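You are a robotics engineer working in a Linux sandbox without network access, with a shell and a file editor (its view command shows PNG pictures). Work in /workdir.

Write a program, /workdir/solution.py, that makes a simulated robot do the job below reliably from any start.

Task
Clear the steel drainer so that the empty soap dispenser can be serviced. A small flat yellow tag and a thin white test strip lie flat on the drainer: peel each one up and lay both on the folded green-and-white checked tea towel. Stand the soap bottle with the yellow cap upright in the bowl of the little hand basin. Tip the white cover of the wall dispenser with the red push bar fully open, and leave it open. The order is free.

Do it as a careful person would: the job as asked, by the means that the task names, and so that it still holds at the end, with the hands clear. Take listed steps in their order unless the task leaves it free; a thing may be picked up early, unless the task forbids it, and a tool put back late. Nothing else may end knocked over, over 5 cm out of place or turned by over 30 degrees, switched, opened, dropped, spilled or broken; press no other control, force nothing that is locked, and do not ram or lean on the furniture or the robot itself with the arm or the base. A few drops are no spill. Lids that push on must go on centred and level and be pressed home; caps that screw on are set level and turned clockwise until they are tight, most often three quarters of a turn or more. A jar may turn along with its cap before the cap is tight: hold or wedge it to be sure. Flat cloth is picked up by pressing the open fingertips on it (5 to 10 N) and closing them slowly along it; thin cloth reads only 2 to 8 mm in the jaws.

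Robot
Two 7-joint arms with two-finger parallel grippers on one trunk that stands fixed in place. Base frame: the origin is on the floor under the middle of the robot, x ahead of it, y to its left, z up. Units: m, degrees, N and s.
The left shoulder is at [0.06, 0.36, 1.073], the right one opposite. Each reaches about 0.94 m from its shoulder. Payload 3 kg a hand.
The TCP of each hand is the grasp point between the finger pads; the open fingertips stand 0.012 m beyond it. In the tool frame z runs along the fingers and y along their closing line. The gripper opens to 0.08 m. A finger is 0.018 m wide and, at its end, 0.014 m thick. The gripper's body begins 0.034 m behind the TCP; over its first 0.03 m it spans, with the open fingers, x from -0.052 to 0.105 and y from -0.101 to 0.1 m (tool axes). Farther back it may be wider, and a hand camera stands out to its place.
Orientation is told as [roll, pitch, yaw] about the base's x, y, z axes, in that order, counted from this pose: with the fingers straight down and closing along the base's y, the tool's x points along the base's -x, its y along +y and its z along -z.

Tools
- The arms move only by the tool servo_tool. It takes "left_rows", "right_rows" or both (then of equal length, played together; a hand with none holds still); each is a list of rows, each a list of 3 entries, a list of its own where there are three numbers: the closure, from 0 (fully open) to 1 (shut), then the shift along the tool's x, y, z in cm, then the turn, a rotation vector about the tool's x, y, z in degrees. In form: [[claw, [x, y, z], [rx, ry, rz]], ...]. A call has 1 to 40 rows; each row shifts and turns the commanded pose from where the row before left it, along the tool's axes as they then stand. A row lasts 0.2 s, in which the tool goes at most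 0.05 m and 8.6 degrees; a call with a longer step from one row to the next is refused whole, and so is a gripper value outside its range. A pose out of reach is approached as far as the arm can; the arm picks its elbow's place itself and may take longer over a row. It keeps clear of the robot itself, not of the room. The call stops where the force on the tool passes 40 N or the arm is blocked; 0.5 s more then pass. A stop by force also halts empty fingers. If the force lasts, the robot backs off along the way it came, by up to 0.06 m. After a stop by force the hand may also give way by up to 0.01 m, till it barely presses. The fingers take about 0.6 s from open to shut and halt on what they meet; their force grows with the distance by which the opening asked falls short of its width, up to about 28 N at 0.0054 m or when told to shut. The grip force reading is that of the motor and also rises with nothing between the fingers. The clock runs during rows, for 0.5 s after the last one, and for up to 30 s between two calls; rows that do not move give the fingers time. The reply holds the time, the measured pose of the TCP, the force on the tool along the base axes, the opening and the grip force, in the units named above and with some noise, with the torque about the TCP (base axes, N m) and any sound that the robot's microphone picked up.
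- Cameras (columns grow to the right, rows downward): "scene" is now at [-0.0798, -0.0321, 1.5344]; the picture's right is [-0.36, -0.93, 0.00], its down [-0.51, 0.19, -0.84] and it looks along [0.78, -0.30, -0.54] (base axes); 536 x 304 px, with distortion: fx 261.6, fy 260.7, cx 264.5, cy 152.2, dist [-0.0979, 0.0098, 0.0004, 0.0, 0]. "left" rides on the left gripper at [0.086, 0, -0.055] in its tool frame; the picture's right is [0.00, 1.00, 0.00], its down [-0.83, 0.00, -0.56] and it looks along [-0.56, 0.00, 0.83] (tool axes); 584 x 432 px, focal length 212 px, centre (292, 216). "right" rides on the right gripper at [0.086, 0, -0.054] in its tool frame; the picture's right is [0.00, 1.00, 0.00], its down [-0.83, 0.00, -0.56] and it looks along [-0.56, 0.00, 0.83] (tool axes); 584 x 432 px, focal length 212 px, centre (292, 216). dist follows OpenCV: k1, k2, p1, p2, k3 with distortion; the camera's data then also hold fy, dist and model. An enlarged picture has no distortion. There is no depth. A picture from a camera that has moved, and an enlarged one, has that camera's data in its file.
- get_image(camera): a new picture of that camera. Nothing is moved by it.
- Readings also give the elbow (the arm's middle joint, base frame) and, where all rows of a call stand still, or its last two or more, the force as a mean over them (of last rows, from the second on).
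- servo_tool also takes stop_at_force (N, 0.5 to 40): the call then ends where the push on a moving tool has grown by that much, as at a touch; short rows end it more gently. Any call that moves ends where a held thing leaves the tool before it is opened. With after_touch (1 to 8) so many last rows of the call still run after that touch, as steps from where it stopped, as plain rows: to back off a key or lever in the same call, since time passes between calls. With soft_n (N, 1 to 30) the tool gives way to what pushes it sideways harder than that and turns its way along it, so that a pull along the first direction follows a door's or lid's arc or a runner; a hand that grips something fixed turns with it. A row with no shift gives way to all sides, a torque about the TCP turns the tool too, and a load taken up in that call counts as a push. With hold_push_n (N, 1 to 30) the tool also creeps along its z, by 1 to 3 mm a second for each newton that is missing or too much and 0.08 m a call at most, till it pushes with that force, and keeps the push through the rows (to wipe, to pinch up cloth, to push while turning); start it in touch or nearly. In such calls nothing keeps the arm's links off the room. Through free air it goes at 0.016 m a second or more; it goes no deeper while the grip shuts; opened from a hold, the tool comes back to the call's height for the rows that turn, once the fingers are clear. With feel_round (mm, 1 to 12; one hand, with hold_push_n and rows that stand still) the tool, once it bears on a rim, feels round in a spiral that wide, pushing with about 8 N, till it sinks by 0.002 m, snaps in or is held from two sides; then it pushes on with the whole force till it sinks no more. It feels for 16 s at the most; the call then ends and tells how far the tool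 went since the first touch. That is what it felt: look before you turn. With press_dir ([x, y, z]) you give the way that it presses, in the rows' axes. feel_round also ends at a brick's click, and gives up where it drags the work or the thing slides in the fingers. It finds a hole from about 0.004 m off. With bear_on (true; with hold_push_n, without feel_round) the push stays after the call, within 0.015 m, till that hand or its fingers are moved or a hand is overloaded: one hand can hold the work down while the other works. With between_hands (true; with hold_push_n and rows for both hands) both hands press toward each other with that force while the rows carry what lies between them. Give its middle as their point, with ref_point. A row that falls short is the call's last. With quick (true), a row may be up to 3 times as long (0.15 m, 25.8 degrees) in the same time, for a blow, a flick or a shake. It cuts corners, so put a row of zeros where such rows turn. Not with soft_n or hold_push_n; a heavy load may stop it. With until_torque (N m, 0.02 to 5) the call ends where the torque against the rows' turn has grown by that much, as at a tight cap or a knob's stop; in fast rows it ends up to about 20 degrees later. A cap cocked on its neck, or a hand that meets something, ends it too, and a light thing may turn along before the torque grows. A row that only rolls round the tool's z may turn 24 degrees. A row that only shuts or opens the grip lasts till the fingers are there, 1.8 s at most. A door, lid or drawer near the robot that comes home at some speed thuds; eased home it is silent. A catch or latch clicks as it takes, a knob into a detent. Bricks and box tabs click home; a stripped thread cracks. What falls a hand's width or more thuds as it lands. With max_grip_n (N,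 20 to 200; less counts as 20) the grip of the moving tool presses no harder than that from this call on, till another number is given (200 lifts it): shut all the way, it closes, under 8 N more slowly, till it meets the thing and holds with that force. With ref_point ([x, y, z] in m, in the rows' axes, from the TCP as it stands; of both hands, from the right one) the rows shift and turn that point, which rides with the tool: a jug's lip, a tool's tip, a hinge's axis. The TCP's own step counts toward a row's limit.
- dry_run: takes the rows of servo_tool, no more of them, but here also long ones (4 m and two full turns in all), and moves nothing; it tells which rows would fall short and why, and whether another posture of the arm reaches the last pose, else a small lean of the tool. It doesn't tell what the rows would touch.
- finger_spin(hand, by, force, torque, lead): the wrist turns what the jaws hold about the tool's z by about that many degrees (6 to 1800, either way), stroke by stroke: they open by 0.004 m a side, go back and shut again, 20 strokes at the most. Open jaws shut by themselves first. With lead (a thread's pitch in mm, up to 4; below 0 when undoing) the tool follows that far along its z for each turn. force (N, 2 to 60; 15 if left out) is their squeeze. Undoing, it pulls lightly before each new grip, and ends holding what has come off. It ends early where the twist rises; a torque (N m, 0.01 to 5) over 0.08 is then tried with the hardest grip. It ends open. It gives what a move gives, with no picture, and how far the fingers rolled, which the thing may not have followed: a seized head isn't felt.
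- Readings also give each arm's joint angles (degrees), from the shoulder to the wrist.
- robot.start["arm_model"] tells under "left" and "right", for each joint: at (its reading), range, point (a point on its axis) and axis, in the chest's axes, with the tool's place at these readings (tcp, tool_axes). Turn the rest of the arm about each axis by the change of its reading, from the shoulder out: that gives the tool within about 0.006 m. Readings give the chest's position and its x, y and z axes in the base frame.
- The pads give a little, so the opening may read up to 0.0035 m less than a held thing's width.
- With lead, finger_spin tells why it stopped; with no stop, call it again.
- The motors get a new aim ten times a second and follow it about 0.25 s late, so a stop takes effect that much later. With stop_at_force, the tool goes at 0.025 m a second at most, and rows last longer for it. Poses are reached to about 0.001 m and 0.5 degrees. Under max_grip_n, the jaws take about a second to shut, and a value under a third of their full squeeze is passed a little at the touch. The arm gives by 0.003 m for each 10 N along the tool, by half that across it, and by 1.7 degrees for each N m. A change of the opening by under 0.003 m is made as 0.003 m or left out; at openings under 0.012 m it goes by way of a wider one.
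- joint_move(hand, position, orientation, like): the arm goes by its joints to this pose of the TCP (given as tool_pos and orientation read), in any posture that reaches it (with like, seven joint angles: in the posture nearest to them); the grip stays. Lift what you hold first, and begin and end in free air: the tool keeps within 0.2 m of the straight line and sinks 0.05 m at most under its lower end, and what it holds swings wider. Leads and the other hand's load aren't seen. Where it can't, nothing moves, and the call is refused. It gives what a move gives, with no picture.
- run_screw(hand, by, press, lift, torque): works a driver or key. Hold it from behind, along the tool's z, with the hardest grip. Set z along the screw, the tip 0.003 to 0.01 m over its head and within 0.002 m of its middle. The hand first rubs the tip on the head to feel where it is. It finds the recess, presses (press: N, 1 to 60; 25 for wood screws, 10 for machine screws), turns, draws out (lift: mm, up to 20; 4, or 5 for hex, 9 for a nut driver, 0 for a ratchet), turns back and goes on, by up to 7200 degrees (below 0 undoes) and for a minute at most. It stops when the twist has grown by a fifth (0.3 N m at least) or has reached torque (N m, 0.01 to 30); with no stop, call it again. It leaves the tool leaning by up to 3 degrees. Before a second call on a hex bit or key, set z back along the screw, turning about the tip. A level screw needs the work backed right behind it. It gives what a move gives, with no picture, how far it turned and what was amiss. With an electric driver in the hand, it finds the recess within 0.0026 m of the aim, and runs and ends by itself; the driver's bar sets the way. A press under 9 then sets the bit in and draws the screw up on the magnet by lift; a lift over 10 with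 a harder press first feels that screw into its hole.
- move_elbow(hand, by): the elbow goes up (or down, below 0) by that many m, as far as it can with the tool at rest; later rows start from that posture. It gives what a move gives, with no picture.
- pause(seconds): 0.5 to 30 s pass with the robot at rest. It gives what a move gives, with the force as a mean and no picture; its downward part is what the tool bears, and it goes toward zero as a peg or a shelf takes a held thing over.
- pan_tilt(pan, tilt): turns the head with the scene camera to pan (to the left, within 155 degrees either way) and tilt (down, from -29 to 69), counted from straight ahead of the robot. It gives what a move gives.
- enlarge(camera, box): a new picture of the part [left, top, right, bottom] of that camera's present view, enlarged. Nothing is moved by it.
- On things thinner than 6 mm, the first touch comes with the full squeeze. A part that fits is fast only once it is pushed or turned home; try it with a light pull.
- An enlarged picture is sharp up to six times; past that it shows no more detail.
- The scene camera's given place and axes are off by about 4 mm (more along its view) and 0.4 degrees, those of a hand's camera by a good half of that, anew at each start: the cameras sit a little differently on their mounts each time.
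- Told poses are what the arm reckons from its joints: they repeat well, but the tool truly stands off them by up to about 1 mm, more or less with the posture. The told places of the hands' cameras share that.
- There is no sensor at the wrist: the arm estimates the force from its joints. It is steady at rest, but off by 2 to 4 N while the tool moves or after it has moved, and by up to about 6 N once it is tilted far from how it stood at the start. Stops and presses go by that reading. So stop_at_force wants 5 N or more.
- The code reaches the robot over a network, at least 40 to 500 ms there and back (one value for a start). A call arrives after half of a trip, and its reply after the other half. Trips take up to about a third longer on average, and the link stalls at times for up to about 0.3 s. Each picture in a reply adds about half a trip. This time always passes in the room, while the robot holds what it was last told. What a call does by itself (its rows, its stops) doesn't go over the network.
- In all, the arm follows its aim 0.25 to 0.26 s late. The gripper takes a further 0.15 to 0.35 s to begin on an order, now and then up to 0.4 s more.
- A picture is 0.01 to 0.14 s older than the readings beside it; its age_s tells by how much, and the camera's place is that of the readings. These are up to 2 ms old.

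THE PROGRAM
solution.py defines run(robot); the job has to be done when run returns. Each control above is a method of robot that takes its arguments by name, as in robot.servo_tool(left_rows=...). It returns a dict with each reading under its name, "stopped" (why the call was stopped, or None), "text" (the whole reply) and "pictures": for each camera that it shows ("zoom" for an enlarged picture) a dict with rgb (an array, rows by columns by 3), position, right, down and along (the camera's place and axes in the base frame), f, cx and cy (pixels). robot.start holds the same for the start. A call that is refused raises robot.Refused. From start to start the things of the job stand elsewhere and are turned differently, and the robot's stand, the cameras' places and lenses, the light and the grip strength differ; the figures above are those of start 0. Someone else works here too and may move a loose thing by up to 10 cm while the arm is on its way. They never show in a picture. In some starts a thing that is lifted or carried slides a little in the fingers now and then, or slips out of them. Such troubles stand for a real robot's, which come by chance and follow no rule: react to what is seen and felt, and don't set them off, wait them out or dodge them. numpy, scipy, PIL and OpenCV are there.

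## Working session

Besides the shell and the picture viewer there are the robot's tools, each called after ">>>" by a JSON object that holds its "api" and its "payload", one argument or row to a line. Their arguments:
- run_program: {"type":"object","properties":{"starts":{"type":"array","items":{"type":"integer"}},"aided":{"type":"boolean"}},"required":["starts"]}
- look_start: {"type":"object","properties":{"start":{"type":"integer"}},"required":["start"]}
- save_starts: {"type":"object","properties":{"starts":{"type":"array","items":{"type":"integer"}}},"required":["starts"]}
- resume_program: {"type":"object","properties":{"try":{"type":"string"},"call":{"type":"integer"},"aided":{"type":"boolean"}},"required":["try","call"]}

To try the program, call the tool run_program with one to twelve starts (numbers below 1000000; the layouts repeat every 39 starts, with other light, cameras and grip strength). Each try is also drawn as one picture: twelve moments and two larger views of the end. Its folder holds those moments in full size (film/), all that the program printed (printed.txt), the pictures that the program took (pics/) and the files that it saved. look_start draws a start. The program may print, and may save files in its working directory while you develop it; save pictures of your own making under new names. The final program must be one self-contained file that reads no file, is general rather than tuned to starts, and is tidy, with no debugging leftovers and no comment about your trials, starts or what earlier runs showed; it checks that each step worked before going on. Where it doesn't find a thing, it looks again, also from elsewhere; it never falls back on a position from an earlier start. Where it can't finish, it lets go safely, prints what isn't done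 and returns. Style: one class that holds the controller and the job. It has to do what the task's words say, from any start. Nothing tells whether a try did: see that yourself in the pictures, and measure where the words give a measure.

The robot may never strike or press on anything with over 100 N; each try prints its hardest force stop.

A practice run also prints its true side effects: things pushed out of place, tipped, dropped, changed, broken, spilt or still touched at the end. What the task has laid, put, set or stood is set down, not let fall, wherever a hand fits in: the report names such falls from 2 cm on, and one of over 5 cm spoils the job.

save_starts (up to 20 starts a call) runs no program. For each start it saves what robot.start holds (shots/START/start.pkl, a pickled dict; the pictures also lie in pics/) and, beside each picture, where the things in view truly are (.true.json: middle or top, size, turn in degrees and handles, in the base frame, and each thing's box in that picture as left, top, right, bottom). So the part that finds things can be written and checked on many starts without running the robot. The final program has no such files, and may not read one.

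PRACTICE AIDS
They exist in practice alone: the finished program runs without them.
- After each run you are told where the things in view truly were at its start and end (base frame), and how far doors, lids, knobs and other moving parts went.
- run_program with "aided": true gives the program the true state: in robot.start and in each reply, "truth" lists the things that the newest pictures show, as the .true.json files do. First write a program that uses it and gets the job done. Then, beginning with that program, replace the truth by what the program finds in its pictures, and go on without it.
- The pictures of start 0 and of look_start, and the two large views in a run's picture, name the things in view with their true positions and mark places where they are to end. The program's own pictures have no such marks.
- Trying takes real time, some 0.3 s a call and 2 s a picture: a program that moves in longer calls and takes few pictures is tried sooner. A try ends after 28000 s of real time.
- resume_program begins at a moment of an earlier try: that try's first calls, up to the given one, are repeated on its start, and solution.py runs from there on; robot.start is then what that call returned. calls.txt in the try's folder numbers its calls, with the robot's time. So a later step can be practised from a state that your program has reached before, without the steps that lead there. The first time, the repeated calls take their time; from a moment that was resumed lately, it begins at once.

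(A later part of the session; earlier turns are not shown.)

```bash
cd /workdir/dev; wc -l *.py; cat p1_head.py p2_motion.py p3a_cam.py
```

```text
   55 aided.py
   33 data.py
   28 devtools.py
   55 geo.py
   55 kin.py
   53 lib0.py
   12 m.py
   11 mont.py
    8 ov.py
  175 p1_head.py
  296 p2_motion.py
   25 p3a_cam.py
  326 p4_job.py
   47 plancheck.py
   17 restcheck.py
   22 truth.py
 1218 total
"""Clears the drainer, stands the soap bottle in the hand basin and opens the soap dispenser.

All places are in a room frame that is fitted to the pictures: its origin is on the floor under
the hinge of the soap dispenser, x points into the wall, y to the left along it and z up.
"""
from collections import Counter, namedtuple
from itertools import product

import cv2
import numpy as np
from scipy.spatial.transform import Rotation

HANDS = ("left", "right")
UP = np.array([0.0, 0.0, 1.0])
FINGERS_DOWN = np.diag([-1.0, 1.0, -1.0])

# ---- the arm (the left one is the mirror image of the right one)
SHOULDER = np.array([0.06, -0.36, 1.073])
UPPER_ARM = np.array([0.0825, 0.0, 0.316])
FOREARM = np.array([-0.0825, 0.0, 0.384])
WRIST_TO_TCP = np.array([-0.088, 0.0, 0.207])
Q_MIN = np.radians([-164, -99, -164, 6, -164, -33, -209])
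Q_MAX = np.radians([164, 99, 164, 174, 164, 179, 119])
READY = (-15, -15, 0, 100, 0, 95, -30)      # a posture from which the work is near
TIP = 0.012                 # the fingertips stand this far beyond the TCP
FINGER_HALF_WIDTH = 0.009
FINGER_THICKNESS = 0.014
FULL_GAP = 0.08
# balls that cover the arm: link, x, y, z in the link's frame, radius; the fingers come last
BALLS = np.array([
    (1, 0, 0.06, 0, 0.075), (1, 0, -0.06, 0, 0.075), (1, 0, 0, 0.12, 0.062), (1, 0, 0, 0.18, 0.06),
    (2, 0, 0, 0.23, 0.062), (2, 0.04, 0.03, 0.28, 0.06),
    (3, 0, 0.055, 0, 0.065), (3, 0, -0.055, 0, 0.065), (3, -0.045, -0.03, 0.05, 0.06),
    (3, -0.0825, 0, 0.1, 0.06), (4, 0, 0, -0.22, 0.06), (4, 0, 0.04, -0.175, 0.055),
    (4, 0, 0.075, -0.13, 0.04), (4, 0, 0.085, -0.085, 0.04), (4, 0, 0.085, -0.045, 0.04),
    (4, 0, 0.07, 0, 0.06), (5, 0, 0, 0, 0.055), (5, -0.045, 0, 0, 0.055),
    (5, -0.088, 0, -0.025, 0.055), (5, -0.088, 0, 0.02, 0.052), (6, 0, 0, -0.13, 0.05),
    *[(6, 0, y, -0.122, 0.03) for y in (-0.05, 0.05)],
    *[(6, 0, y, -0.105, 0.025) for y in (-0.08, 0.08)],
    *[(6, 0, y, -0.086, 0.03) for y in (-0.075, -0.038, 0, 0.038, 0.075)],
    *[(6, 0, y, -0.055, 0.023) for y in (-0.082, -0.055, -0.027, 0, 0.027, 0.055, 0.082)],
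    (6, -0.036, 0, -0.085, 0.024), (6, 0.05, 0, -0.085, 0.012), (6, 0.086, 0, -0.058, 0.024),
    *[(6, 0, y, -0.008, 0.022) for y in (-0.045, 0, 0.045)]])
FINGER_BALLS = 3
SHOULDER_BALLS = 2
UPPER_ARM_BALLS = 6
FIRST_WRIST_BALL = 15
# balls that cover the head and its mast, in the base frame
MAST = np.array([(-0.12, 0, z, 0.04) for z in np.arange(0.8, 1.5, 0.07)] + [(-0.11, 0, 1.55, 0.12)])

# ---- the fixed furniture, as boxes: x from, x to, y from, y to, z from, z to
DRAINER_Z = 0.912
FURNITURE = {
    "wall": (0.012, 0.5, -2, 3, 0, 3),
    "sink unit": (-0.69, 0.1, 0.158, 2.5, 0, DRAINER_Z),
    "front rim": (-0.69, -0.673, 0.158, 2.5, 0.8, 0.924),
    "side rim": (-0.69, 0.1, 0.158, 0.178, 0.8, 0.924),
    "sink tap": (-0.3, 0.1, 1.1, 1.35, 0.9, 1.3),
    "basin": (-0.295, 0.1, -0.275, 0.148, 0.5, 0.914),
    "basin tap": (-0.1, 0.1, 0.05, 0.135, 0.9, 1.045),
    "spout": (-0.155, -0.07, 0.0, 0.08, 0.99, 1.055),
    "sanitiser bottle": (-0.072, 0.1, -0.195, -0.095, 0.9, 1.07),
    "soap dispenser": (-0.107, 0.1, -0.065, 0.065, 1.152, 1.42),
    "sanitiser dispenser": (-0.107, 0.1, -0.243, -0.113, 1.152, 1.42),
    "plaster box": (-0.09, 0.1, 0.135, 0.23, 1.275, 1.515),
    "wall cupboard": (-0.37, 0.1, 0.235, 2.5, 1.5, 2.5),
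    "paper dispenser": (-0.25, 0.1, -0.16, 0.11, 1.6, 2.1),
    "first aid box": (-0.2, 0.1, -1.0, -0.4, 1.55, 2.1),
    "cabinet": (-0.468, 0.1, -1.5, -0.273, 0, 1.243),
    "cabinet handles": (-0.51, -0.4, -1.0, -0.5, 0, 1.14),
}
OPEN_COVER = (-0.275, 0.1, -0.065, 0.065, 1.152, 1.53)
DRAINER = (-0.673, -0.012, 0.178, 0.8)      # inside its rims: x from, x to, y from, y to
BASIN = (-0.26, -0.093, -0.25, 0.09)
BASIN_FLOOR = np.array([-0.169, -0.079, 0.78])
BASIN_APPROACH = ((-0.25, 0.13), (-0.235, -0.04))       # round the spout
HINGE = np.array([0.0, 0.0, 1.398])
BAR_EDGE = np.array([-0.088, 0.0, 1.153])   # the red bar's lower back edge, by which the cover is lifted
FULLY_OPEN = np.radians(85)

# ---- the loose things: length, width, height
SIZES = {"tag": (0.07, 0.04, 0.002), "strip": (0.16, 0.01, 0.004), "towel": (0.153, 0.153, 0.017),
         "bottle": (0.081, 0.055, 0.144)}
CAP_WIDTH, CAP_HEIGHT = 0.028, 0.017
TOWEL_Z = DRAINER_Z + SIZES["towel"][2]
CARRY = 0.035               # how high things are carried
LEANS = np.radians([0, -15, 15, -28, -40])
STEPS = {"bottle": "stand the soap bottle in the basin", "tag": "lay the tag on the towel",
         "strip": "lay the test strip on the towel", "cover": "tip the dispenser's cover open"}
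TRIES = 6

Thing = namedtuple("Thing", "at yaw")       # the middle of its underside, the way of its long side


class Trouble(Exception):
    """A step did not go as planned."""


def unit(v):
    v = np.asarray(v, float)
    return v / np.linalg.norm(v, axis=-1, keepdims=True)


def turn(axis, angle):
    """Rotation matrices about the x (0), y (1) or z (2) axis."""
    i, j = (axis + 1) % 3, (axis + 2) % 3
    R = np.zeros(np.shape(angle) + (3, 3))
    R[..., axis, axis] = 1
    R[..., i, i] = R[..., j, j] = np.cos(angle)
    R[..., j, i] = np.sin(angle)
    R[..., i, j] = -R[..., j, i]
    return R


def heading(angle):
    return np.array([np.cos(angle), np.sin(angle), 0.0])


def wrap(angle, period=2 * np.pi):
    return (angle + period / 2) % period - period / 2


def downward(yaw, lean=0.0):
    """Tool axes with level closing line; the fingers lean towards yaw, away from the camera."""
    return turn(2, yaw) @ turn(1, -lean) @ FINGERS_DOWN


def between(start, end, count):
    """So many poses from start (left out) to end, on the straight way."""
    (p0, R0), (p1, R1) = start, end
    share = np.arange(1, count + 1)[:, None] / count
    swing = Rotation.from_matrix(R0.T @ R1).as_rotvec()
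    return p0 + share * (p1 - p0), R0 @ Rotation.from_rotvec(share * swing).as_matrix()


def steps(start, end, length, angle):
    """The number of steps of at most this length and angle from one pose to another."""
    swing = np.arccos(np.clip((np.trace(start[1].T @ end[1]) - 1) / 2, -1, 1))
    return max(1, int(np.ceil(max(np.linalg.norm(end[0] - start[0]) / length, swing / angle))))



def tips_below(lean):
    """How far the lowest edge of leaning fingers is under the TCP."""
    return TIP * np.cos(lean) + FINGER_HALF_WIDTH * abs(np.sin(lean))


def raised(pose, height, back=0.0):
    """The pose moved up, and back along the fingers."""
    return pose[0] + height * UP - back * pose[1][:, 2], pose[1]


def carried(pose, start, end):
    """The pose moved along with a thing that goes from start to end."""
    R = turn(2, end.yaw - start.yaw)
    return end.at + R @ (pose[0] - start.at), R @ pose[1]


def outline(thing, length, width):
    """Points round a level rectangle; thing.at may hold many places."""
    edge = [(u, v, 0) for u in np.linspace(-1, 1, 9) for v in (-1, 0, 1) if abs(u) == 1 or v]
    return thing.at[..., None, :] + (np.array(edge) * [length / 2, width / 2, 0]) @ turn(2, thing.yaw).T


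def outside(points, thing, length, width):
    """How far points are outside a level rectangle; below zero they are inside."""
    over = np.abs((points - thing.at) @ turn(2, thing.yaw))[..., :2] - [length / 2, width / 2]
    return np.linalg.norm(np.maximum(over, 0), axis=-1) + np.minimum(over.max(-1), 0)


def fingerprints(thing, gap):
    """Points round the two fingertips that stand on either side of a thing."""
    aside = (gap + FINGER_THICKNESS) / 2 * heading(thing.yaw + np.pi / 2)
    return np.concatenate([outline(Thing(thing.at + side * aside, thing.yaw), 2 * FINGER_HALF_WIDTH, FINGER_THICKNESS)
                           for side in (-1, 1)], -2)

class Job:
    def __init__(self, robot):
        self.robot = robot
        self.state = robot.start
        self.random = np.random.default_rng(0)
        self.gap = {hand: FULL_GAP for hand in HANDS}
        self.boxes = dict(FURNITURE)
        self.rest = {hand: self.joints(hand) for hand in HANDS}
        self.busy = set(HANDS)      # the arms that are not at rest
        self.eye = robot.start["pictures"]["scene"]["position"]
        self.things = {}
        self.cover = 0.0            # how far the cover is open
        self.cramped = set()        # flat things that the fingers did not get down beside
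        self.origin, self.axes = np.zeros(3), np.eye(3)     # the room frame in the base frame

    # ------------------------------------------------------------------ readings

    def call(self, control, **arguments):
        reply = getattr(self.robot, control)(**arguments)
        if "left_tool_pos" in reply:
            self.state = reply
        return reply

    def in_room(self, point):
        return (np.asarray(point) - self.origin) @ self.axes

    def joints(self, hand):
        return np.radians(self.state[hand + "_joint angles"])

    def pose(self, hand):
        R = Rotation.from_euler("xyz", self.state[hand + "_orientation"], degrees=True).as_matrix()
        return self.in_room(self.state[hand + "_tool_pos"]), self.axes.T @ R @ FINGERS_DOWN

    def opening(self, hand):
        return self.state[hand + "_finger_gap"]

    # ------------------------------------------------------------------ kinematics

    @staticmethod
    def side(hand):
        return -1 if hand == "left" else 1

    def shoulder(self, hand):
        return self.in_room(SHOULDER * [1, self.side(hand), 1])

    def links(self, hand, q):
        """Origins and axes of the seven links; the last one's are the tool's."""
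        R, axes = self.axes.T, []
        for i in range(7):
            R = R @ (turn(1, q[..., i]) if i % 2 else turn(2, self.side(hand) * q[..., i]))
            axes.append(R)
        shoulder = np.broadcast_to(self.shoulder(hand), R.shape[:-1])
        elbow = shoulder + axes[2] @ UPPER_ARM
        wrist = elbow + axes[3] @ FOREARM
        tcp = wrist + axes[5] @ WRIST_TO_TCP
        return np.stack([shoulder] * 3 + [elbow, wrist, wrist, tcp], -2), np.stack(axes, -3)

    def postures(self, hand, pose, count=16):
        """Up to so many sets of joint angles that put the tool at this pose."""
        side = self.side(hand)
        q7 = np.arange(Q_MIN[6], Q_MAX[6], np.radians(1.5))
        R6 = pose[1] @ turn(2, -side * q7)
        reach = pose[0] - R6 @ WRIST_TO_TCP - self.shoulder(hand)
        a, b = np.linalg.norm(UPPER_ARM), np.linalg.norm(FOREARM)
        straight = np.arctan2(UPPER_ARM[0], UPPER_ARM[2]) - np.arctan2(FOREARM[0], FOREARM[2])
        with np.errstate(invalid="ignore"):
            q4 = straight + np.arccos(((reach ** 2).sum(-1) - a * a - b * b) / (2 * a * b))
            from4, from6 = turn(1, -q4) @ UPPER_ARM + FOREARM, np.einsum("nij,ni->nj", R6, reach)
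            twist = np.arcsin(-from6[:, 1] / from4[:, 0])
        found = []
        for q5 in (twist, wrap(np.pi - twist)):
            q6 = np.arctan2(from4[:, 0] * np.cos(q5), from4[:, 2]) - np.arctan2(from6[:, 0], from6[:, 2])
            q6 = wrap(q6 - np.pi / 2) + np.pi / 2
            R3 = self.axes @ R6 @ turn(1, -q6) @ turn(2, -q5) @ turn(1, -q4)
            for s in (1, -1):
                q1 = np.arctan2(s * R3[:, 1, 2], s * R3[:, 0, 2])
                q2 = s * np.arccos(np.clip(R3[:, 2, 2], -1, 1))
                q3 = np.arctan2(s * R3[:, 2, 1], -s * R3[:, 2, 0])
                found.append(np.stack([side * q1, q2, side * q3, q4, side * q5, q6, q7], -1))
        q = np.concatenate(found)
        q = q[self.play(q) > np.radians(8)]
        if len(q) > count:
            along = np.cumsum(np.minimum(np.linalg.norm(np.diff(q, axis=0, prepend=q[:1]), axis=1), 0.5))
            q = q[np.unique(np.searchsorted(along, np.linspace(0, along[-1], count)))]
        return q

    @staticmethod
    def play(q):
        """How far the joints are from their ends, and the elbow from being straight."""
        ends = np.minimum(q - Q_MIN, Q_MAX - q).min(-1)
        return np.minimum(ends, q[..., 3] - np.radians(34))

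    def follow(self, hand, q, p, R):
        """The joint angles that the servo goes to from q for a nearby pose, and by what it misses."""
        for _ in range(3):
            origins, axes = self.links(hand, q)
            spin = np.stack([axes[:, i, :, 1] if i % 2 else self.side(hand) * axes[:, i, :, 2]
                             for i in range(7)], 1)
            J = np.concatenate([np.cross(spin, origins[:, 6:] - origins), 0.3 * spin], -1)
            miss = np.concatenate([p - origins[:, 6], 0.15 * np.cross(axes[:, 6], R, axis=1).sum(-1)], -1)
            soft = np.radians(25)
            relief = 0.15 * (np.maximum(Q_MIN + soft - q, 0) - np.maximum(q - Q_MAX + soft, 0))
            rest = miss - np.einsum("nji,nj->ni", J, relief)
            gain = np.linalg.solve(J.transpose(0, 2, 1) @ J + 2e-5 * np.eye(6), rest[..., None])
            q = q + np.clip(relief + (J @ gain)[..., 0], -0.3, 0.3)
        return q, np.linalg.norm(miss, axis=-1)

    def balls(self, hand, q):
        origins, axes = self.links(hand, q)
        link = BALLS[:, 0].astype(int)
        offsets = BALLS[:, 1:4] * [1, self.side(hand), 1]
        return origins[..., link, :] + (axes[..., link, :, :] @ offsets[..., None])[..., 0]

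    def clearance(self, hand, q, at_work=False, ignore=()):
        """The least distance of the arm from the furniture and the rest of the robot.

        At work the fingers are meant to touch things, and the other arm stands at rest.
        """
        count = len(BALLS) - (FINGER_BALLS if at_work else 0)
        centres, radii = self.balls(hand, q)[:, :count].astype(np.float32), BALLS[:count, 4]
        least = np.full(len(q), np.inf)
        for name, box in self.boxes.items():
            if name not in ignore:
                low, high = np.float32(box[0::2]), np.float32(box[1::2])
                out = centres - np.clip(centres, low, high)
                gaps = np.sqrt(np.einsum("nbi,nbi->nb", out, out)) - radii
                least = np.minimum(least, gaps[:, SHOULDER_BALLS:].min(-1))

        def apart(points, sizes, others, other_sizes):
            squares = ((points ** 2).sum(-1)[..., None] + (others ** 2).sum(-1)[..., None, :]
                       - 2 * points @ np.swapaxes(others, -1, -2))
            return (np.sqrt(np.abs(squares)) - sizes[:, None] - other_sizes).min((-1, -2))

        other = HANDS[hand == "left"]
        other_q = self.rest[other] if at_work else self.joints(other)
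        body = np.vstack([self.balls(other, other_q), self.in_room(MAST[:, :3]),
                          self.shoulder(other) - 0.17 * UP])
        body_radii = np.concatenate([BALLS[:, 4], MAST[:, 3], [0.08]])
        own = np.concatenate([centres[:, :UPPER_ARM_BALLS], centres[:, :SHOULDER_BALLS].mean(1, keepdims=True) - 0.15 * UP], 1)
        own_radii = np.append(radii[:UPPER_ARM_BALLS], 0.075)
        wrist = slice(FIRST_WRIST_BALL, None)
        return np.minimum.reduce([least, apart(centres, radii, body, body_radii) - 0.03,
                                  apart(centres[:, wrist], radii[wrist], own, own_radii)])

    # ------------------------------------------------------------------ planning

    def rehearse(self, hand, q, ways, ignore=()):
        """Least clearance and joint play of the arm along ways (lists of poses), one from each q."""
        distinct = {id(way): way for way in ways}
        index = np.array([list(distinct).index(id(way)) for way in ways])
        room, play = self.clearance(hand, q, True, ignore), self.play(q)
        q = q.copy()
        for leg in range(1, len(ways[0])):
            count = max(steps(way[leg - 1], way[leg], 0.035, 0.2) for way in distinct.values())
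            poses = [between(way[leg - 1], way[leg], count) for way in distinct.values()]
            p, R = (np.array([pose[k] for pose in poses]) for k in (0, 1))
            for i in range(count):
                alive = np.flatnonzero((room > 0) & (play > 0))
                if not len(alive):
                    return room, play
                q[alive], miss = self.follow(hand, q[alive], p[index[alive], i], R[index[alive], i])
                room[alive] = np.minimum(room[alive], self.clearance(hand, q[alive], True, ignore))
                play[alive] = np.minimum(play[alive], np.where(miss < 0.001, self.play(q[alive]), -1))
        return room, play

    def choose(self, options, ignore=(), from_here=False):
        """The best of the options (dicts with hand, way and cost) and the posture to begin it in."""
        best, best_cost = None, np.inf
        options = sorted(options, key=lambda option: option["cost"])
        options = [option for option in options if self.within_reach(option["hand"], option["way"])]
        for first in range(0, len(options), 24):
            if options[first]["cost"] > best_cost - 0.15:
                break
            for hand in HANDS:
                pairs = [(option, q) for option in options[first:first + 24] if option["hand"] == hand
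                         for q in ([self.joints(hand)] if from_here else self.postures(hand, option["way"][0]))]
                if not pairs:
                    continue
                q = np.array([pair[1] for pair in pairs])
                room, play = self.rehearse(hand, q, [pair[0]["way"] for pair in pairs], ignore)
                cost = (np.array([pair[0]["cost"] for pair in pairs])
                        + 4 * np.clip(1 - room / 0.03, 0, 1) ** 2 + 0.5 * np.clip(1 - room / 0.08, 0, 1)
                        + 3 * np.clip(1 - play / np.radians(24), 0, 1) ** 2
                        + 0.08 * np.linalg.norm(q - self.joints(hand), axis=1))
                cost[(room < 0.004) | (play < np.radians(5))] = np.inf
                k = np.argmin(cost)
                if cost[k] < best_cost:
                    best, best_cost = dict(pairs[k][0], q=q[k], room=room[k], play=play[k]), cost[k]
        return best

    def within_reach(self, hand, way):
        for p, R in way:
            flange = p - WRIST_TO_TCP[2] * R[:, 2] - self.shoulder(hand)
            along = flange @ R[:, 2]
            across = np.sqrt(max(flange @ flange - along ** 2, 0)) + WRIST_TO_TCP[0]
            if np.hypot(along, across) > 0.716:
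                return False
        return True

    def route(self, hand, goal):
        """Postures that lead clear of everything from the present one to the goal."""
        start = self.joints(hand)
        ends = np.array([start, goal])
        end_room = self.clearance(hand, ends)

        def free(a, b):
            q = a + np.linspace(0, 1, 2 + int(np.abs(b - a).max() / 0.04))[:, None] * (b - a)
            near = end_room - 0.003 + 0.08 * np.linalg.norm(q[:, None] - ends, axis=-1)
            return (self.clearance(hand, q) >= np.minimum(near.min(-1), 0.045)).all()

        def trace(tree, k):
            return [] if k is None else trace(tree, tree[k][1]) + [tree[k][0]]

        def extend(tree, target):
            k = int(np.argmin([np.linalg.norm(node[0] - target) for node in tree]))
            while True:
                distance = np.linalg.norm(target - tree[k][0])
                q = tree[k][0] + (target - tree[k][0]) * min(1, 0.6 / max(distance, 1e-9))
                if not free(tree[k][0], q):
                    return k, False
                tree.append((q, k))
                k = len(tree) - 1
                if distance <= 0.6:
                    return k, True

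        trees, path = ([(start, None)], [(goal, None)]), [start, goal] if free(start, goal) else None
        for attempt in range(1500):
            if path:
                break
            grown, other = trees[attempt % 2], trees[1 - attempt % 2]
            target = start + self.random.random() * (goal - start) + self.random.normal(0, 0.3 + attempt / 300, 7)
            k, _ = extend(grown, np.clip(target, Q_MIN + [0.3, 0.3, 0.3, 0.7, 0.3, 0.3, 0.3], Q_MAX - 0.3))
            m, joined = extend(other, grown[k][0])
            if joined:
                path = trace(grown, k) + trace(other, m)[-2::-1]
                path = path[::-1] if attempt % 2 else path
        if not path:
            raise Trouble(f"no free way for the {hand} arm")
        short, i = [start], 0
        while i < len(path) - 1:
            i = next((j for j in range(len(path) - 1, i + 1, -1) if free(path[i], path[j])), i + 1)
            short.append(path[i])
        return short

    # ------------------------------------------------------------------ moving

    def travel(self, hand, goal):
        """Goes by the joints to a posture, in legs so short that the arm keeps to the planned way."""
        for longest in np.radians([32, 24, 16, 16]):
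            path = self.route(hand, goal)
            stops = [a + (b - a) * share for a, b in zip(path, path[1:])
                     for share in np.linspace(0, 1, 1 + int(np.ceil(np.abs(b - a).max() / longest)))[1:]]
            if all(self.leg(hand, q) for q in stops):
                return
        raise Trouble(f"the {hand} arm does not reach the planned posture")

    def leg(self, hand, q):
        origins, axes = self.links(hand, q)
        R = self.axes @ axes[6] @ FINGERS_DOWN
        angles = np.degrees([np.arctan2(R[2, 1], R[2, 2]), -np.arcsin(np.clip(R[2, 0], -1, 1)),
                             np.arctan2(R[1, 0], R[0, 0])])
        try:
            reply = self.call("joint_move", hand=hand, position=(self.origin + self.axes @ origins[6]).tolist(),
                              orientation=angles.tolist(), like=np.degrees(q).tolist())
        except self.robot.Refused:
            return False
        if reply["stopped"]:
            raise Trouble(f"the {hand} arm was stopped: {reply['stopped']}")
        return np.linalg.norm(self.links(hand, self.joints(hand))[0] - origins, axis=1).max() < 0.035

    def servo(self, hand, way, length=0.03, angle=0.1, **options):
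        """Moves the tool through the poses in straight lines; tells why it was stopped, if it was."""
        claw = float(np.clip(1 - self.gap[hand] / FULL_GAP, 0, 1))
        rows, last = [], self.pose(hand)
        for pose in way:
            for p, R in zip(*between(last, pose, steps(last, pose, length, angle))):
                swing = Rotation.from_matrix(last[1].T @ R).as_rotvec(degrees=True)
                rows.append([claw, (100 * (p - last[0]) @ last[1]).tolist(), swing.tolist()])
                last = p, R
        for first in range(0, len(rows), 40):
            stopped = self.call("servo_tool", **{hand + "_rows": rows[first:first + 40]}, **options)["stopped"]
            if stopped:
                return stopped
        return None

    def glide(self, hand, way, length=0.03, angle=0.1):
        """Moves the tool through free air and checks that it got there."""
        stopped = self.servo(hand, way, length, angle)
        if stopped or steps(self.pose(hand), way[-1], 0.006, 0.06) > 1:
            raise Trouble(f"the {hand} hand fell short ({stopped or 'out of reach'})")

    def set_gap(self, hand, gap, **options):
        self.gap[hand] = gap
        claw = float(np.clip(1 - gap / FULL_GAP, 0, 1))
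        self.call("servo_tool", **{hand + "_rows": [[claw, [0, 0, 0], [0, 0, 0]]] * 2}, **options)

    # ------------------------------------------------------------------ taking pictures

    def view(self, picture, hand=None):
        """A picture with its camera's place and axes in the room frame."""
        axes = np.array([picture[axis] for axis in ("right", "down", "along")]).T
        return dict(picture, position=self.in_room(picture["position"]), axes=self.axes.T @ axes, hand=hand)

    def snap(self, camera):
        return self.view(self.call("get_image", camera=camera)["pictures"][camera], camera if camera in HANDS else None)

    def gaze(self, points):
        """Turns the head to the points and takes an enlarged picture of them."""
        scene = self.robot.start["pictures"]["scene"]
        sights = unit((np.asarray(points) - self.in_room(self.eye)) @ self.axes.T)
        middle = unit(sights.mean(0))
        pan, tilt = np.arctan2(middle[1], middle[0]), -np.arcsin(middle[2])
        self.call("pan_tilt", pan=float(np.degrees(pan)), tilt=float(np.clip(np.degrees(tilt), -29, 69)))
        ahead, left, up = (sights @ turn(2, pan) @ turn(1, tilt)).T
        pixels = np.stack([scene["cx"] - scene["f"] * left / ahead, scene["cy"] - scene["f"] * up / ahead], -1)
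        size = scene["rgb"].shape[1::-1]
        box = np.clip([pixels.min(0) - 12, pixels.max(0) + 12], 0, size).astype(int).ravel().tolist()
        picture = self.call("enlarge", camera="scene", box=box)["pictures"]["zoom"]
        self.eye = picture["position"]
        return self.view(picture)
```

```bash
cd /workdir/dev; cat p4_job.py
```

```text
    # ------------------------------------------------------------------ resting and taking up work

    def choose_rests(self):
        """Finds postures in which the arms leave the work free and in the head's sight."""
        eye = self.in_room(self.eye)
        work = np.array([*product(np.linspace(*DRAINER[:2], 5), np.linspace(*DRAINER[2:], 5), [DRAINER_Z]),
                         *product(BASIN[:2], BASIN[2:], [DRAINER_Z]),
                         *[self.hook(angle) for angle in np.linspace(0, FULLY_OPEN, 4)]])
        q = np.radians([(swing, tilt, 0, bend, 0, min(180 - tilt - bend, 140), -30)
                        for swing, tilt, bend in product(range(-135, 16, 15), range(-60, 31, 15), range(60, 141, 15))])
        for hand in HANDS:
            centres = self.balls(hand, q) - eye
            along = np.clip(centres @ unit(work - eye).T, 0, None)
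            beside = np.sqrt(np.abs((centres ** 2).sum(-1)[..., None] - along ** 2)) - BALLS[:, 4, None]
            apart = np.linalg.norm(centres[:, FIRST_WRIST_BALL:, None, :2] - (work - eye)[:, :2], axis=-1).min((1, 2))
            cost = ((beside.min(1) < 0.025).sum(-1) + 100 * np.clip(0.08 - self.clearance(hand, q), 0, None)
                    + 10 * np.clip(0.2 - apart, 0, None) + 0.6 * np.linalg.norm(q - np.radians(READY), axis=1))
            self.rest[hand] = q[np.argmin(cost)]

    def park(self, hand):
        if hand in self.busy:
            self.travel(hand, self.rest[hand])
            self.busy.remove(hand)

    def take_up(self, plan, what):
        """Brings the hand of a plan to the beginning of its way."""
        if plan is None:
            raise Trouble(f"neither arm can {what}")
        hand = plan["hand"]
        self.park(HANDS[hand == "left"])
        self.busy.add(hand)
        self.travel(hand, plan["q"])
        self.set_gap(hand, plan["gap"])
        return hand

    def approach(self, name, planner):
        """Brings a hand close over a thing, till its camera twice finds it in one place; gives the plan."""
        for _ in range(4):
            plan = planner()
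            hand = self.take_up(plan, STEPS[name])
            planned, last = self.things[name], None
            for _ in range(4):
                seen = self.look_at(hand, name)
                grasp = carried(plan["way"][1], planned, seen)
                if steps(grasp, plan["way"][1], 0.03, 0.25) > 1:
                    break
                if last is not None and steps(grasp, last, 0.006, 0.07) == 1:
                    self.glide(hand, [raised(grasp, 0.022)], 0.02)
                    return dict(plan, way=[grasp, raised(grasp, CARRY), *plan["way"][3:]])
                self.glide(hand, [raised(grasp, 0.045)], 0.02)
                last = grasp
            self.glide(hand, plan["way"][:1])
            self.look_at(hand, name)
        raise Trouble(f"the {name} does not stay in place")

    def touch_down(self, hand, pose):
        """Lowers the tool gently to a touch; gives its height over the pose then, or None."""
        if not self.servo(hand, [raised(pose, -0.008)], 0.003, stop_at_force=5):
            return None
        return self.pose(hand)[0][2] - pose[0][2]

    def holds(self, hand, width):
        return self.gap[hand] == 0 and -0.005 < self.opening(hand) - width < 0.004

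    def carry(self, hand, name, width, way):
        self.servo(hand, way, 0.02, 0.08)
        if not self.holds(hand, width):
            raise Trouble(f"the {name} is not in the fingers")
        if steps(self.pose(hand), way[-1], 0.008, 0.06) > 1:
            raise Trouble(f"the {hand} hand fell short with the {name}")

    def let_go(self, hand):
        """Sets down whatever the hand holds, and draws the hand out of the work."""
        if self.gap[hand] == 0 and self.opening(hand) > 0.004:
            self.servo(hand, [raised(self.pose(hand), -0.2)], 0.005, stop_at_force=5)
            self.set_gap(hand, min(self.opening(hand) + 0.014, FULL_GAP))
        p, R = self.pose(hand)
        if R[2, 2] > -0.5:
            self.servo(hand, [raised((p, R), 0, max(p[0] + 0.33, 0))], 0.01)
        elif p[2] < 1.08:
            self.servo(hand, [raised((p, R), 1.08 - p[2])], 0.02)

    # ------------------------------------------------------------------ the bottle

    def plan_bottle(self):
        bottle, options = self.things["bottle"], []
        level = bottle.at[2] + CARRY
        stops = [np.array([x, y, level]) for x, y in BASIN_APPROACH if bottle.at[1] > y]
        for hand, yaw, lean, swing, aside in product(HANDS, np.radians(range(0, 360, 20)), LEANS,
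                                                     np.radians([0, -35, -70, 35]), (-0.025, -0.055, 0.005)):
            height = SIZES["bottle"][2] - CAP_HEIGHT + tips_below(lean)
            grasp = bottle.at + height * UP, downward(yaw, lean)
            place = carried(grasp, bottle, Thing(BASIN_FLOOR + [0, aside, 0], bottle.yaw + swing))
            way = [raised(grasp, 0.06, 0.03), grasp, raised(grasp, CARRY),
                   *[(stop + height * UP, place[1]) for stop in stops], raised(place, level - BASIN_FLOOR[2]), place]
            cost = abs(lean) + 0.2 * abs(swing + 0.4) + 8 * abs(aside + 0.025)
            options.append(dict(hand=hand, way=way, cost=cost, gap=0.07))
        return self.choose(options, ["bottle"])

    def move_bottle(self):
        plan = self.approach("bottle", self.plan_bottle)
        hand, (grasp, *over, place) = plan["hand"], plan["way"]
        if self.servo(hand, [grasp], 0.005, stop_at_force=8):
            raise Trouble("the fingers met something over the bottle")
        self.set_gap(hand, 0)
        self.carry(hand, "bottle", CAP_WIDTH, over[:1])
        self.carry(hand, "bottle", CAP_WIDTH, [*over[1:], raised(place, 0.03)])
        height = self.touch_down(hand, place)
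        if height is None or height > 0.016:
            raise Trouble("the bottle did not meet the floor of the basin")
        self.set_gap(hand, 0.06)
        self.glide(hand, over[:-3:-1])

    # ------------------------------------------------------------------ the tag and the strip

    def on_towel(self, name):
        if name not in self.things or "towel" not in self.things:
            return False
        thing = self.things[name]
        over = outside(outline(thing, *SIZES[name][:2]), self.things["towel"], *SIZES["towel"][:2])
        return over.max() < 0.025 and over.mean() < -0.015

    def room_for(self, points, name):
        """How far points on the drainer are from its rims and from the other things on it."""
        x, y = points[..., 0], points[..., 1]
        room = np.minimum.reduce([x - DRAINER[0], DRAINER[1] - x, y - DRAINER[2], DRAINER[3] - y])
        for other, thing in self.things.items():
            if other != name and not (other == "towel" and self.things[name].at[2] > TOWEL_Z - 0.005):
                room = np.minimum(room, outside(points, thing, *SIZES[other][:2]))
        return room.min(-1)

    def pinches(self, name, thing):
        """The best places along a flat thing for the fingers: shift, room round the fingers, cost."""
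        length, width, _ = SIZES[name]
        shifts = np.array([0, -0.15, 0.15, -0.3, 0.3]) * length
        places = Thing(thing.at + shifts[:, None] * heading(thing.yaw), thing.yaw)
        room = self.room_for(fingerprints(places, width + 0.016), name)
        cost = 15 * np.abs(shifts) + 100 * np.clip(0.012 - room, 0, None)
        return [(shifts[k], room[k], cost[k]) for k in np.argsort(cost)[:3] if room[k] > 0]

    def spots(self, name, hand, shift):
        """Places on the towel for a flat thing that is held so far along it, with their costs."""
        towel, (length, width, _) = self.things["towel"], SIZES[name]
        other = "strip" if name == "tag" else "tag"
        along, across = np.array(list(product(np.linspace(-0.03, 0.03, 7), np.linspace(-0.048, 0.048, 25)))).T
        for yaw in towel.yaw + np.radians(range(0, 360, 15)):
            at = towel.at + SIZES["towel"][2] * UP + np.stack([along, across, 0 * along], -1) @ turn(2, yaw).T
            held = at + shift * heading(yaw)
            edge = outline(Thing(at, yaw), length, width)
            over = outside(edge, towel, *SIZES["towel"][:2]).max(-1)
            cost = (50 * np.clip(over + (0.014 if name == "tag" else 0.004), 0, None) + 3 * np.hypot(along, across)
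                    + 4 * np.clip(np.linalg.norm(held - self.shoulder(hand), axis=-1) - 0.75, 0, None))
            cost[over > (-0.004 if name == "tag" else 0.012)] = np.inf
            if self.on_towel(other):
                points = np.concatenate([edge, fingerprints(Thing(held, yaw), width + 0.01)], -2)
                apart = outside(points, self.things[other], *SIZES[other][:2]).min(-1)
                cost += np.where(apart > 0.004, 60 * np.clip(0.012 - apart, 0, None), np.inf)
            else:
                cost += 80 * np.clip(0.016 + width / 2 - np.abs(across), 0, None)
            for half in (across < 0, across >= 0):
                k = np.argmin(np.where(half, cost, np.inf))
                if half[k] and cost[k] < np.inf:
                    yield Thing(at[k], yaw), cost[k]

    def ways_to_towel(self, grasp, thing, spots):
        """The ways on from a lifted flat thing to spots on the towel, with their costs."""
        for spot, cost in spots:
            place = carried(grasp, thing, spot)
            way = [raised(place, DRAINER_Z + CARRY - TOWEL_Z), place, raised(place, 0.04, 0.06)]
            yield way, cost + 0.15 * abs(wrap(spot.yaw - thing.yaw))

    def plan_flat(self, name):
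        thing, options = self.things[name], []
        for hand, (shift, _, pinch_cost) in product(HANDS, self.pinches(name, thing)):
            spots = list(self.spots(name, hand, shift))
            for flip, lean in product((0, np.pi), LEANS):
                grasp = thing.at + shift * heading(thing.yaw) + tips_below(lean) * UP, downward(thing.yaw + flip, lean)
                start = [raised(grasp, 0.07, 0.03), grasp, raised(grasp, CARRY)]
                options += [dict(hand=hand, way=start + way, cost=cost + pinch_cost + abs(lean), shift=shift,
                                 gap=SIZES[name][1] + 0.016) for way, cost in self.ways_to_towel(grasp, thing, spots)]
        return self.choose(options, self.passable())

    def passable(self):
        return [] if "bottle" in self.things and self.things["bottle"].at[1] > DRAINER[2] else ["bottle"]

    def move_flat(self, name):
        if name in self.cramped or not self.pinches(name, self.things[name]):
            self.slide(name)
        plan = self.approach(name, lambda: self.plan_flat(name))
        hand, (grasp, lifted, *onward), width = plan["hand"], plan["way"], SIZES[name][1]
        height = self.touch_down(hand, grasp)
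        if height is None or height > 0.005:
            self.cramped.add(name)
            raise Trouble(f"the fingers did not get down beside the {name}")
        self.set_gap(hand, 0)
        thing = self.things.pop(name)
        self.carry(hand, name, width, [lifted])
        for _ in range(4):
            self.carry(hand, name, width, onward[:1])
            planned = self.things["towel"]
            towel = self.look_at(hand, "towel")
            spots = self.spots(name, hand, plan["shift"])
            best = self.choose([dict(hand=hand, way=[self.pose(hand), *way], cost=cost + steps(way[0], onward[0], 0.01, 0.1) / 20)
                                for way, cost in self.ways_to_towel(grasp, thing, spots)], self.passable(), from_here=True)
            if best is None:
                raise Trouble(f"the {hand} hand cannot bring the {name} to the towel")
            onward = best["way"][1:]
            if np.linalg.norm(towel.at - planned.at) < 0.025:
                break
        self.carry(hand, name, width, onward[:1])
        height = self.touch_down(hand, onward[1])
        if height is None:
            raise Trouble(f"the {name} did not meet the towel")
        self.set_gap(hand, width + 0.01)
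        self.servo(hand, [raised(self.pose(hand), 0.02), onward[2]], 0.02)

    def slide(self, name):
        """Draws a flat thing, under the shut fingertips, to where there is room to pinch it."""
        def plan():
            thing, options = self.things[name], []
            for angle in np.radians(range(0, 360, 30)):
                way_out = 0.035 * heading(angle)
                end = Thing(thing.at + way_out, thing.yaw)
                room = min(self.room_for(fingerprints(end, SIZES[name][1] + 0.016), name),
                           self.room_for(outline(end, *SIZES[name][:2]), name))
                for hand, flip, lean in product(HANDS, np.radians([0, 90, 180, 270]), LEANS[:3]):
                    press = thing.at + (SIZES[name][2] + tips_below(lean)) * UP, downward(thing.yaw + flip, lean)
                    drawn = press[0] + way_out, press[1]
                    way = [raised(press, 0.07, 0.03), press, press, drawn, raised(drawn, 0.07, 0.03)]
                    options.append(dict(hand=hand, way=way, cost=60 * (0.04 - min(room, 0.04)) + abs(lean), gap=0))
            return self.choose(options, self.passable())

        self.cramped.discard(name)
        best = self.approach(name, plan)
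        hand, (press, _, drawn, clear) = best["hand"], best["way"]
        if self.touch_down(hand, press) is None:
            raise Trouble(f"the fingers did not meet the {name}")
        p, R = self.pose(hand)
        self.servo(hand, [(np.append(drawn[0][:2], p[2]), R)], 0.004, hold_push_n=6)
        self.glide(hand, [raised(self.pose(hand), 0.02), clear])
        self.look_at(hand, name)

    # ------------------------------------------------------------------ the cover

    @staticmethod
    def hook(angle):
        """Where the TCP of level fingers is that bear the cover by its bar, at this opening."""
        return HINGE + turn(1, angle) @ (BAR_EDGE - HINGE) - [0.004 * np.sin(angle), 0, FINGER_HALF_WIDTH]

    def cover_way(self, R, count):
        under = self.hook(self.cover) - (0.014 + 0.02 * np.sin(self.cover)) * UP
        arc = [self.hook(angle) for angle in np.linspace(self.cover, FULLY_OPEN, count)]
        return [(p, R) for p in (under - [0.13, 0, 0], under, *arc, arc[-1] - [0.09, 0, 0])]

    def plan_cover(self):
        options = []
        for hand, yaw, rise, roll in product(HANDS, np.radians([0, -12, 12, -24, 24]), np.radians([0, 8]),
                                             np.radians([0, -15, 15])):
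            R = downward(yaw, np.pi / 2 + rise) @ turn(2, np.pi + roll)
            options.append(dict(hand=hand, way=self.cover_way(R, 4), cost=2 * (abs(yaw) + rise + abs(roll)), gap=0))
        return self.choose(options, ["soap dispenser", "cover"])

    def open_cover(self):
        plan = self.plan_cover()
        hand = self.take_up(plan, STEPS["cover"])
        self.refine_room(hand)
        before, under, *arc, _ = self.cover_way(plan["way"][0][1], 18)
        self.glide(hand, [before, raised(under, 0, 0.05)])
        if self.servo(hand, [under], 0.005, stop_at_force=8):
            raise Trouble("the fingers met something under the cover")
        self.boxes["cover"] = OPEN_COVER
        if self.servo(hand, arc[:-1], 0.008):
            raise Trouble("the cover is stuck")
        self.servo(hand, [arc[-1], (self.hook(FULLY_OPEN + 0.05), arc[-1][1])], 0.002, stop_at_force=6)
        p, R = self.pose(hand)
        self.servo(hand, [(p - [0.025, 0, 0.001], R)], 0.003)
        self.glide(hand, [(p - [0.09, 0, 0], R)], 0.02)

    # ------------------------------------------------------------------ the job

    def work(self, name):
        missing = {name, "towel"} - set(self.things) if name in ("tag", "strip") else {name} - set(self.things)
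        for lost in sorted(missing - {"cover"}):
            self.search(lost)
        if name not in self.undone():
            return
        if name == "bottle":
            self.move_bottle()
        elif name == "cover":
            self.open_cover()
        else:
            self.move_flat(name)

    def undone(self):
        bottle = self.things.get("bottle")
        done = {"bottle": bottle is not None and bottle.at[2] < BASIN_FLOOR[2] + 0.01,
                "tag": self.on_towel("tag"), "strip": self.on_towel("strip"),
                "cover": self.cover > FULLY_OPEN - np.radians(5)}
        return [name for name in STEPS if not done[name]]

    def run(self):
        tries = Counter()
        try:
            self.find_room()
            self.choose_rests()
            while True:
                for hand in HANDS:
                    self.park(hand)
                self.survey()
                due = [name for name in self.undone() if tries[name] < TRIES]
                if not due:
                    break
                tries[due[0]] += 1
                try:
                    self.work(due[0])
                except (Trouble, self.robot.Refused) as trouble:
                    print(f"Trouble: {trouble}.")
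                    for hand in self.busy:
                        self.let_go(hand)
        except (Trouble, self.robot.Refused) as trouble:
            print(f"Giving up: {trouble}.")
        for name in self.undone():
            print(f"Not done: {STEPS[name]}.")
        if not self.undone():
            print("The job is done.")
```

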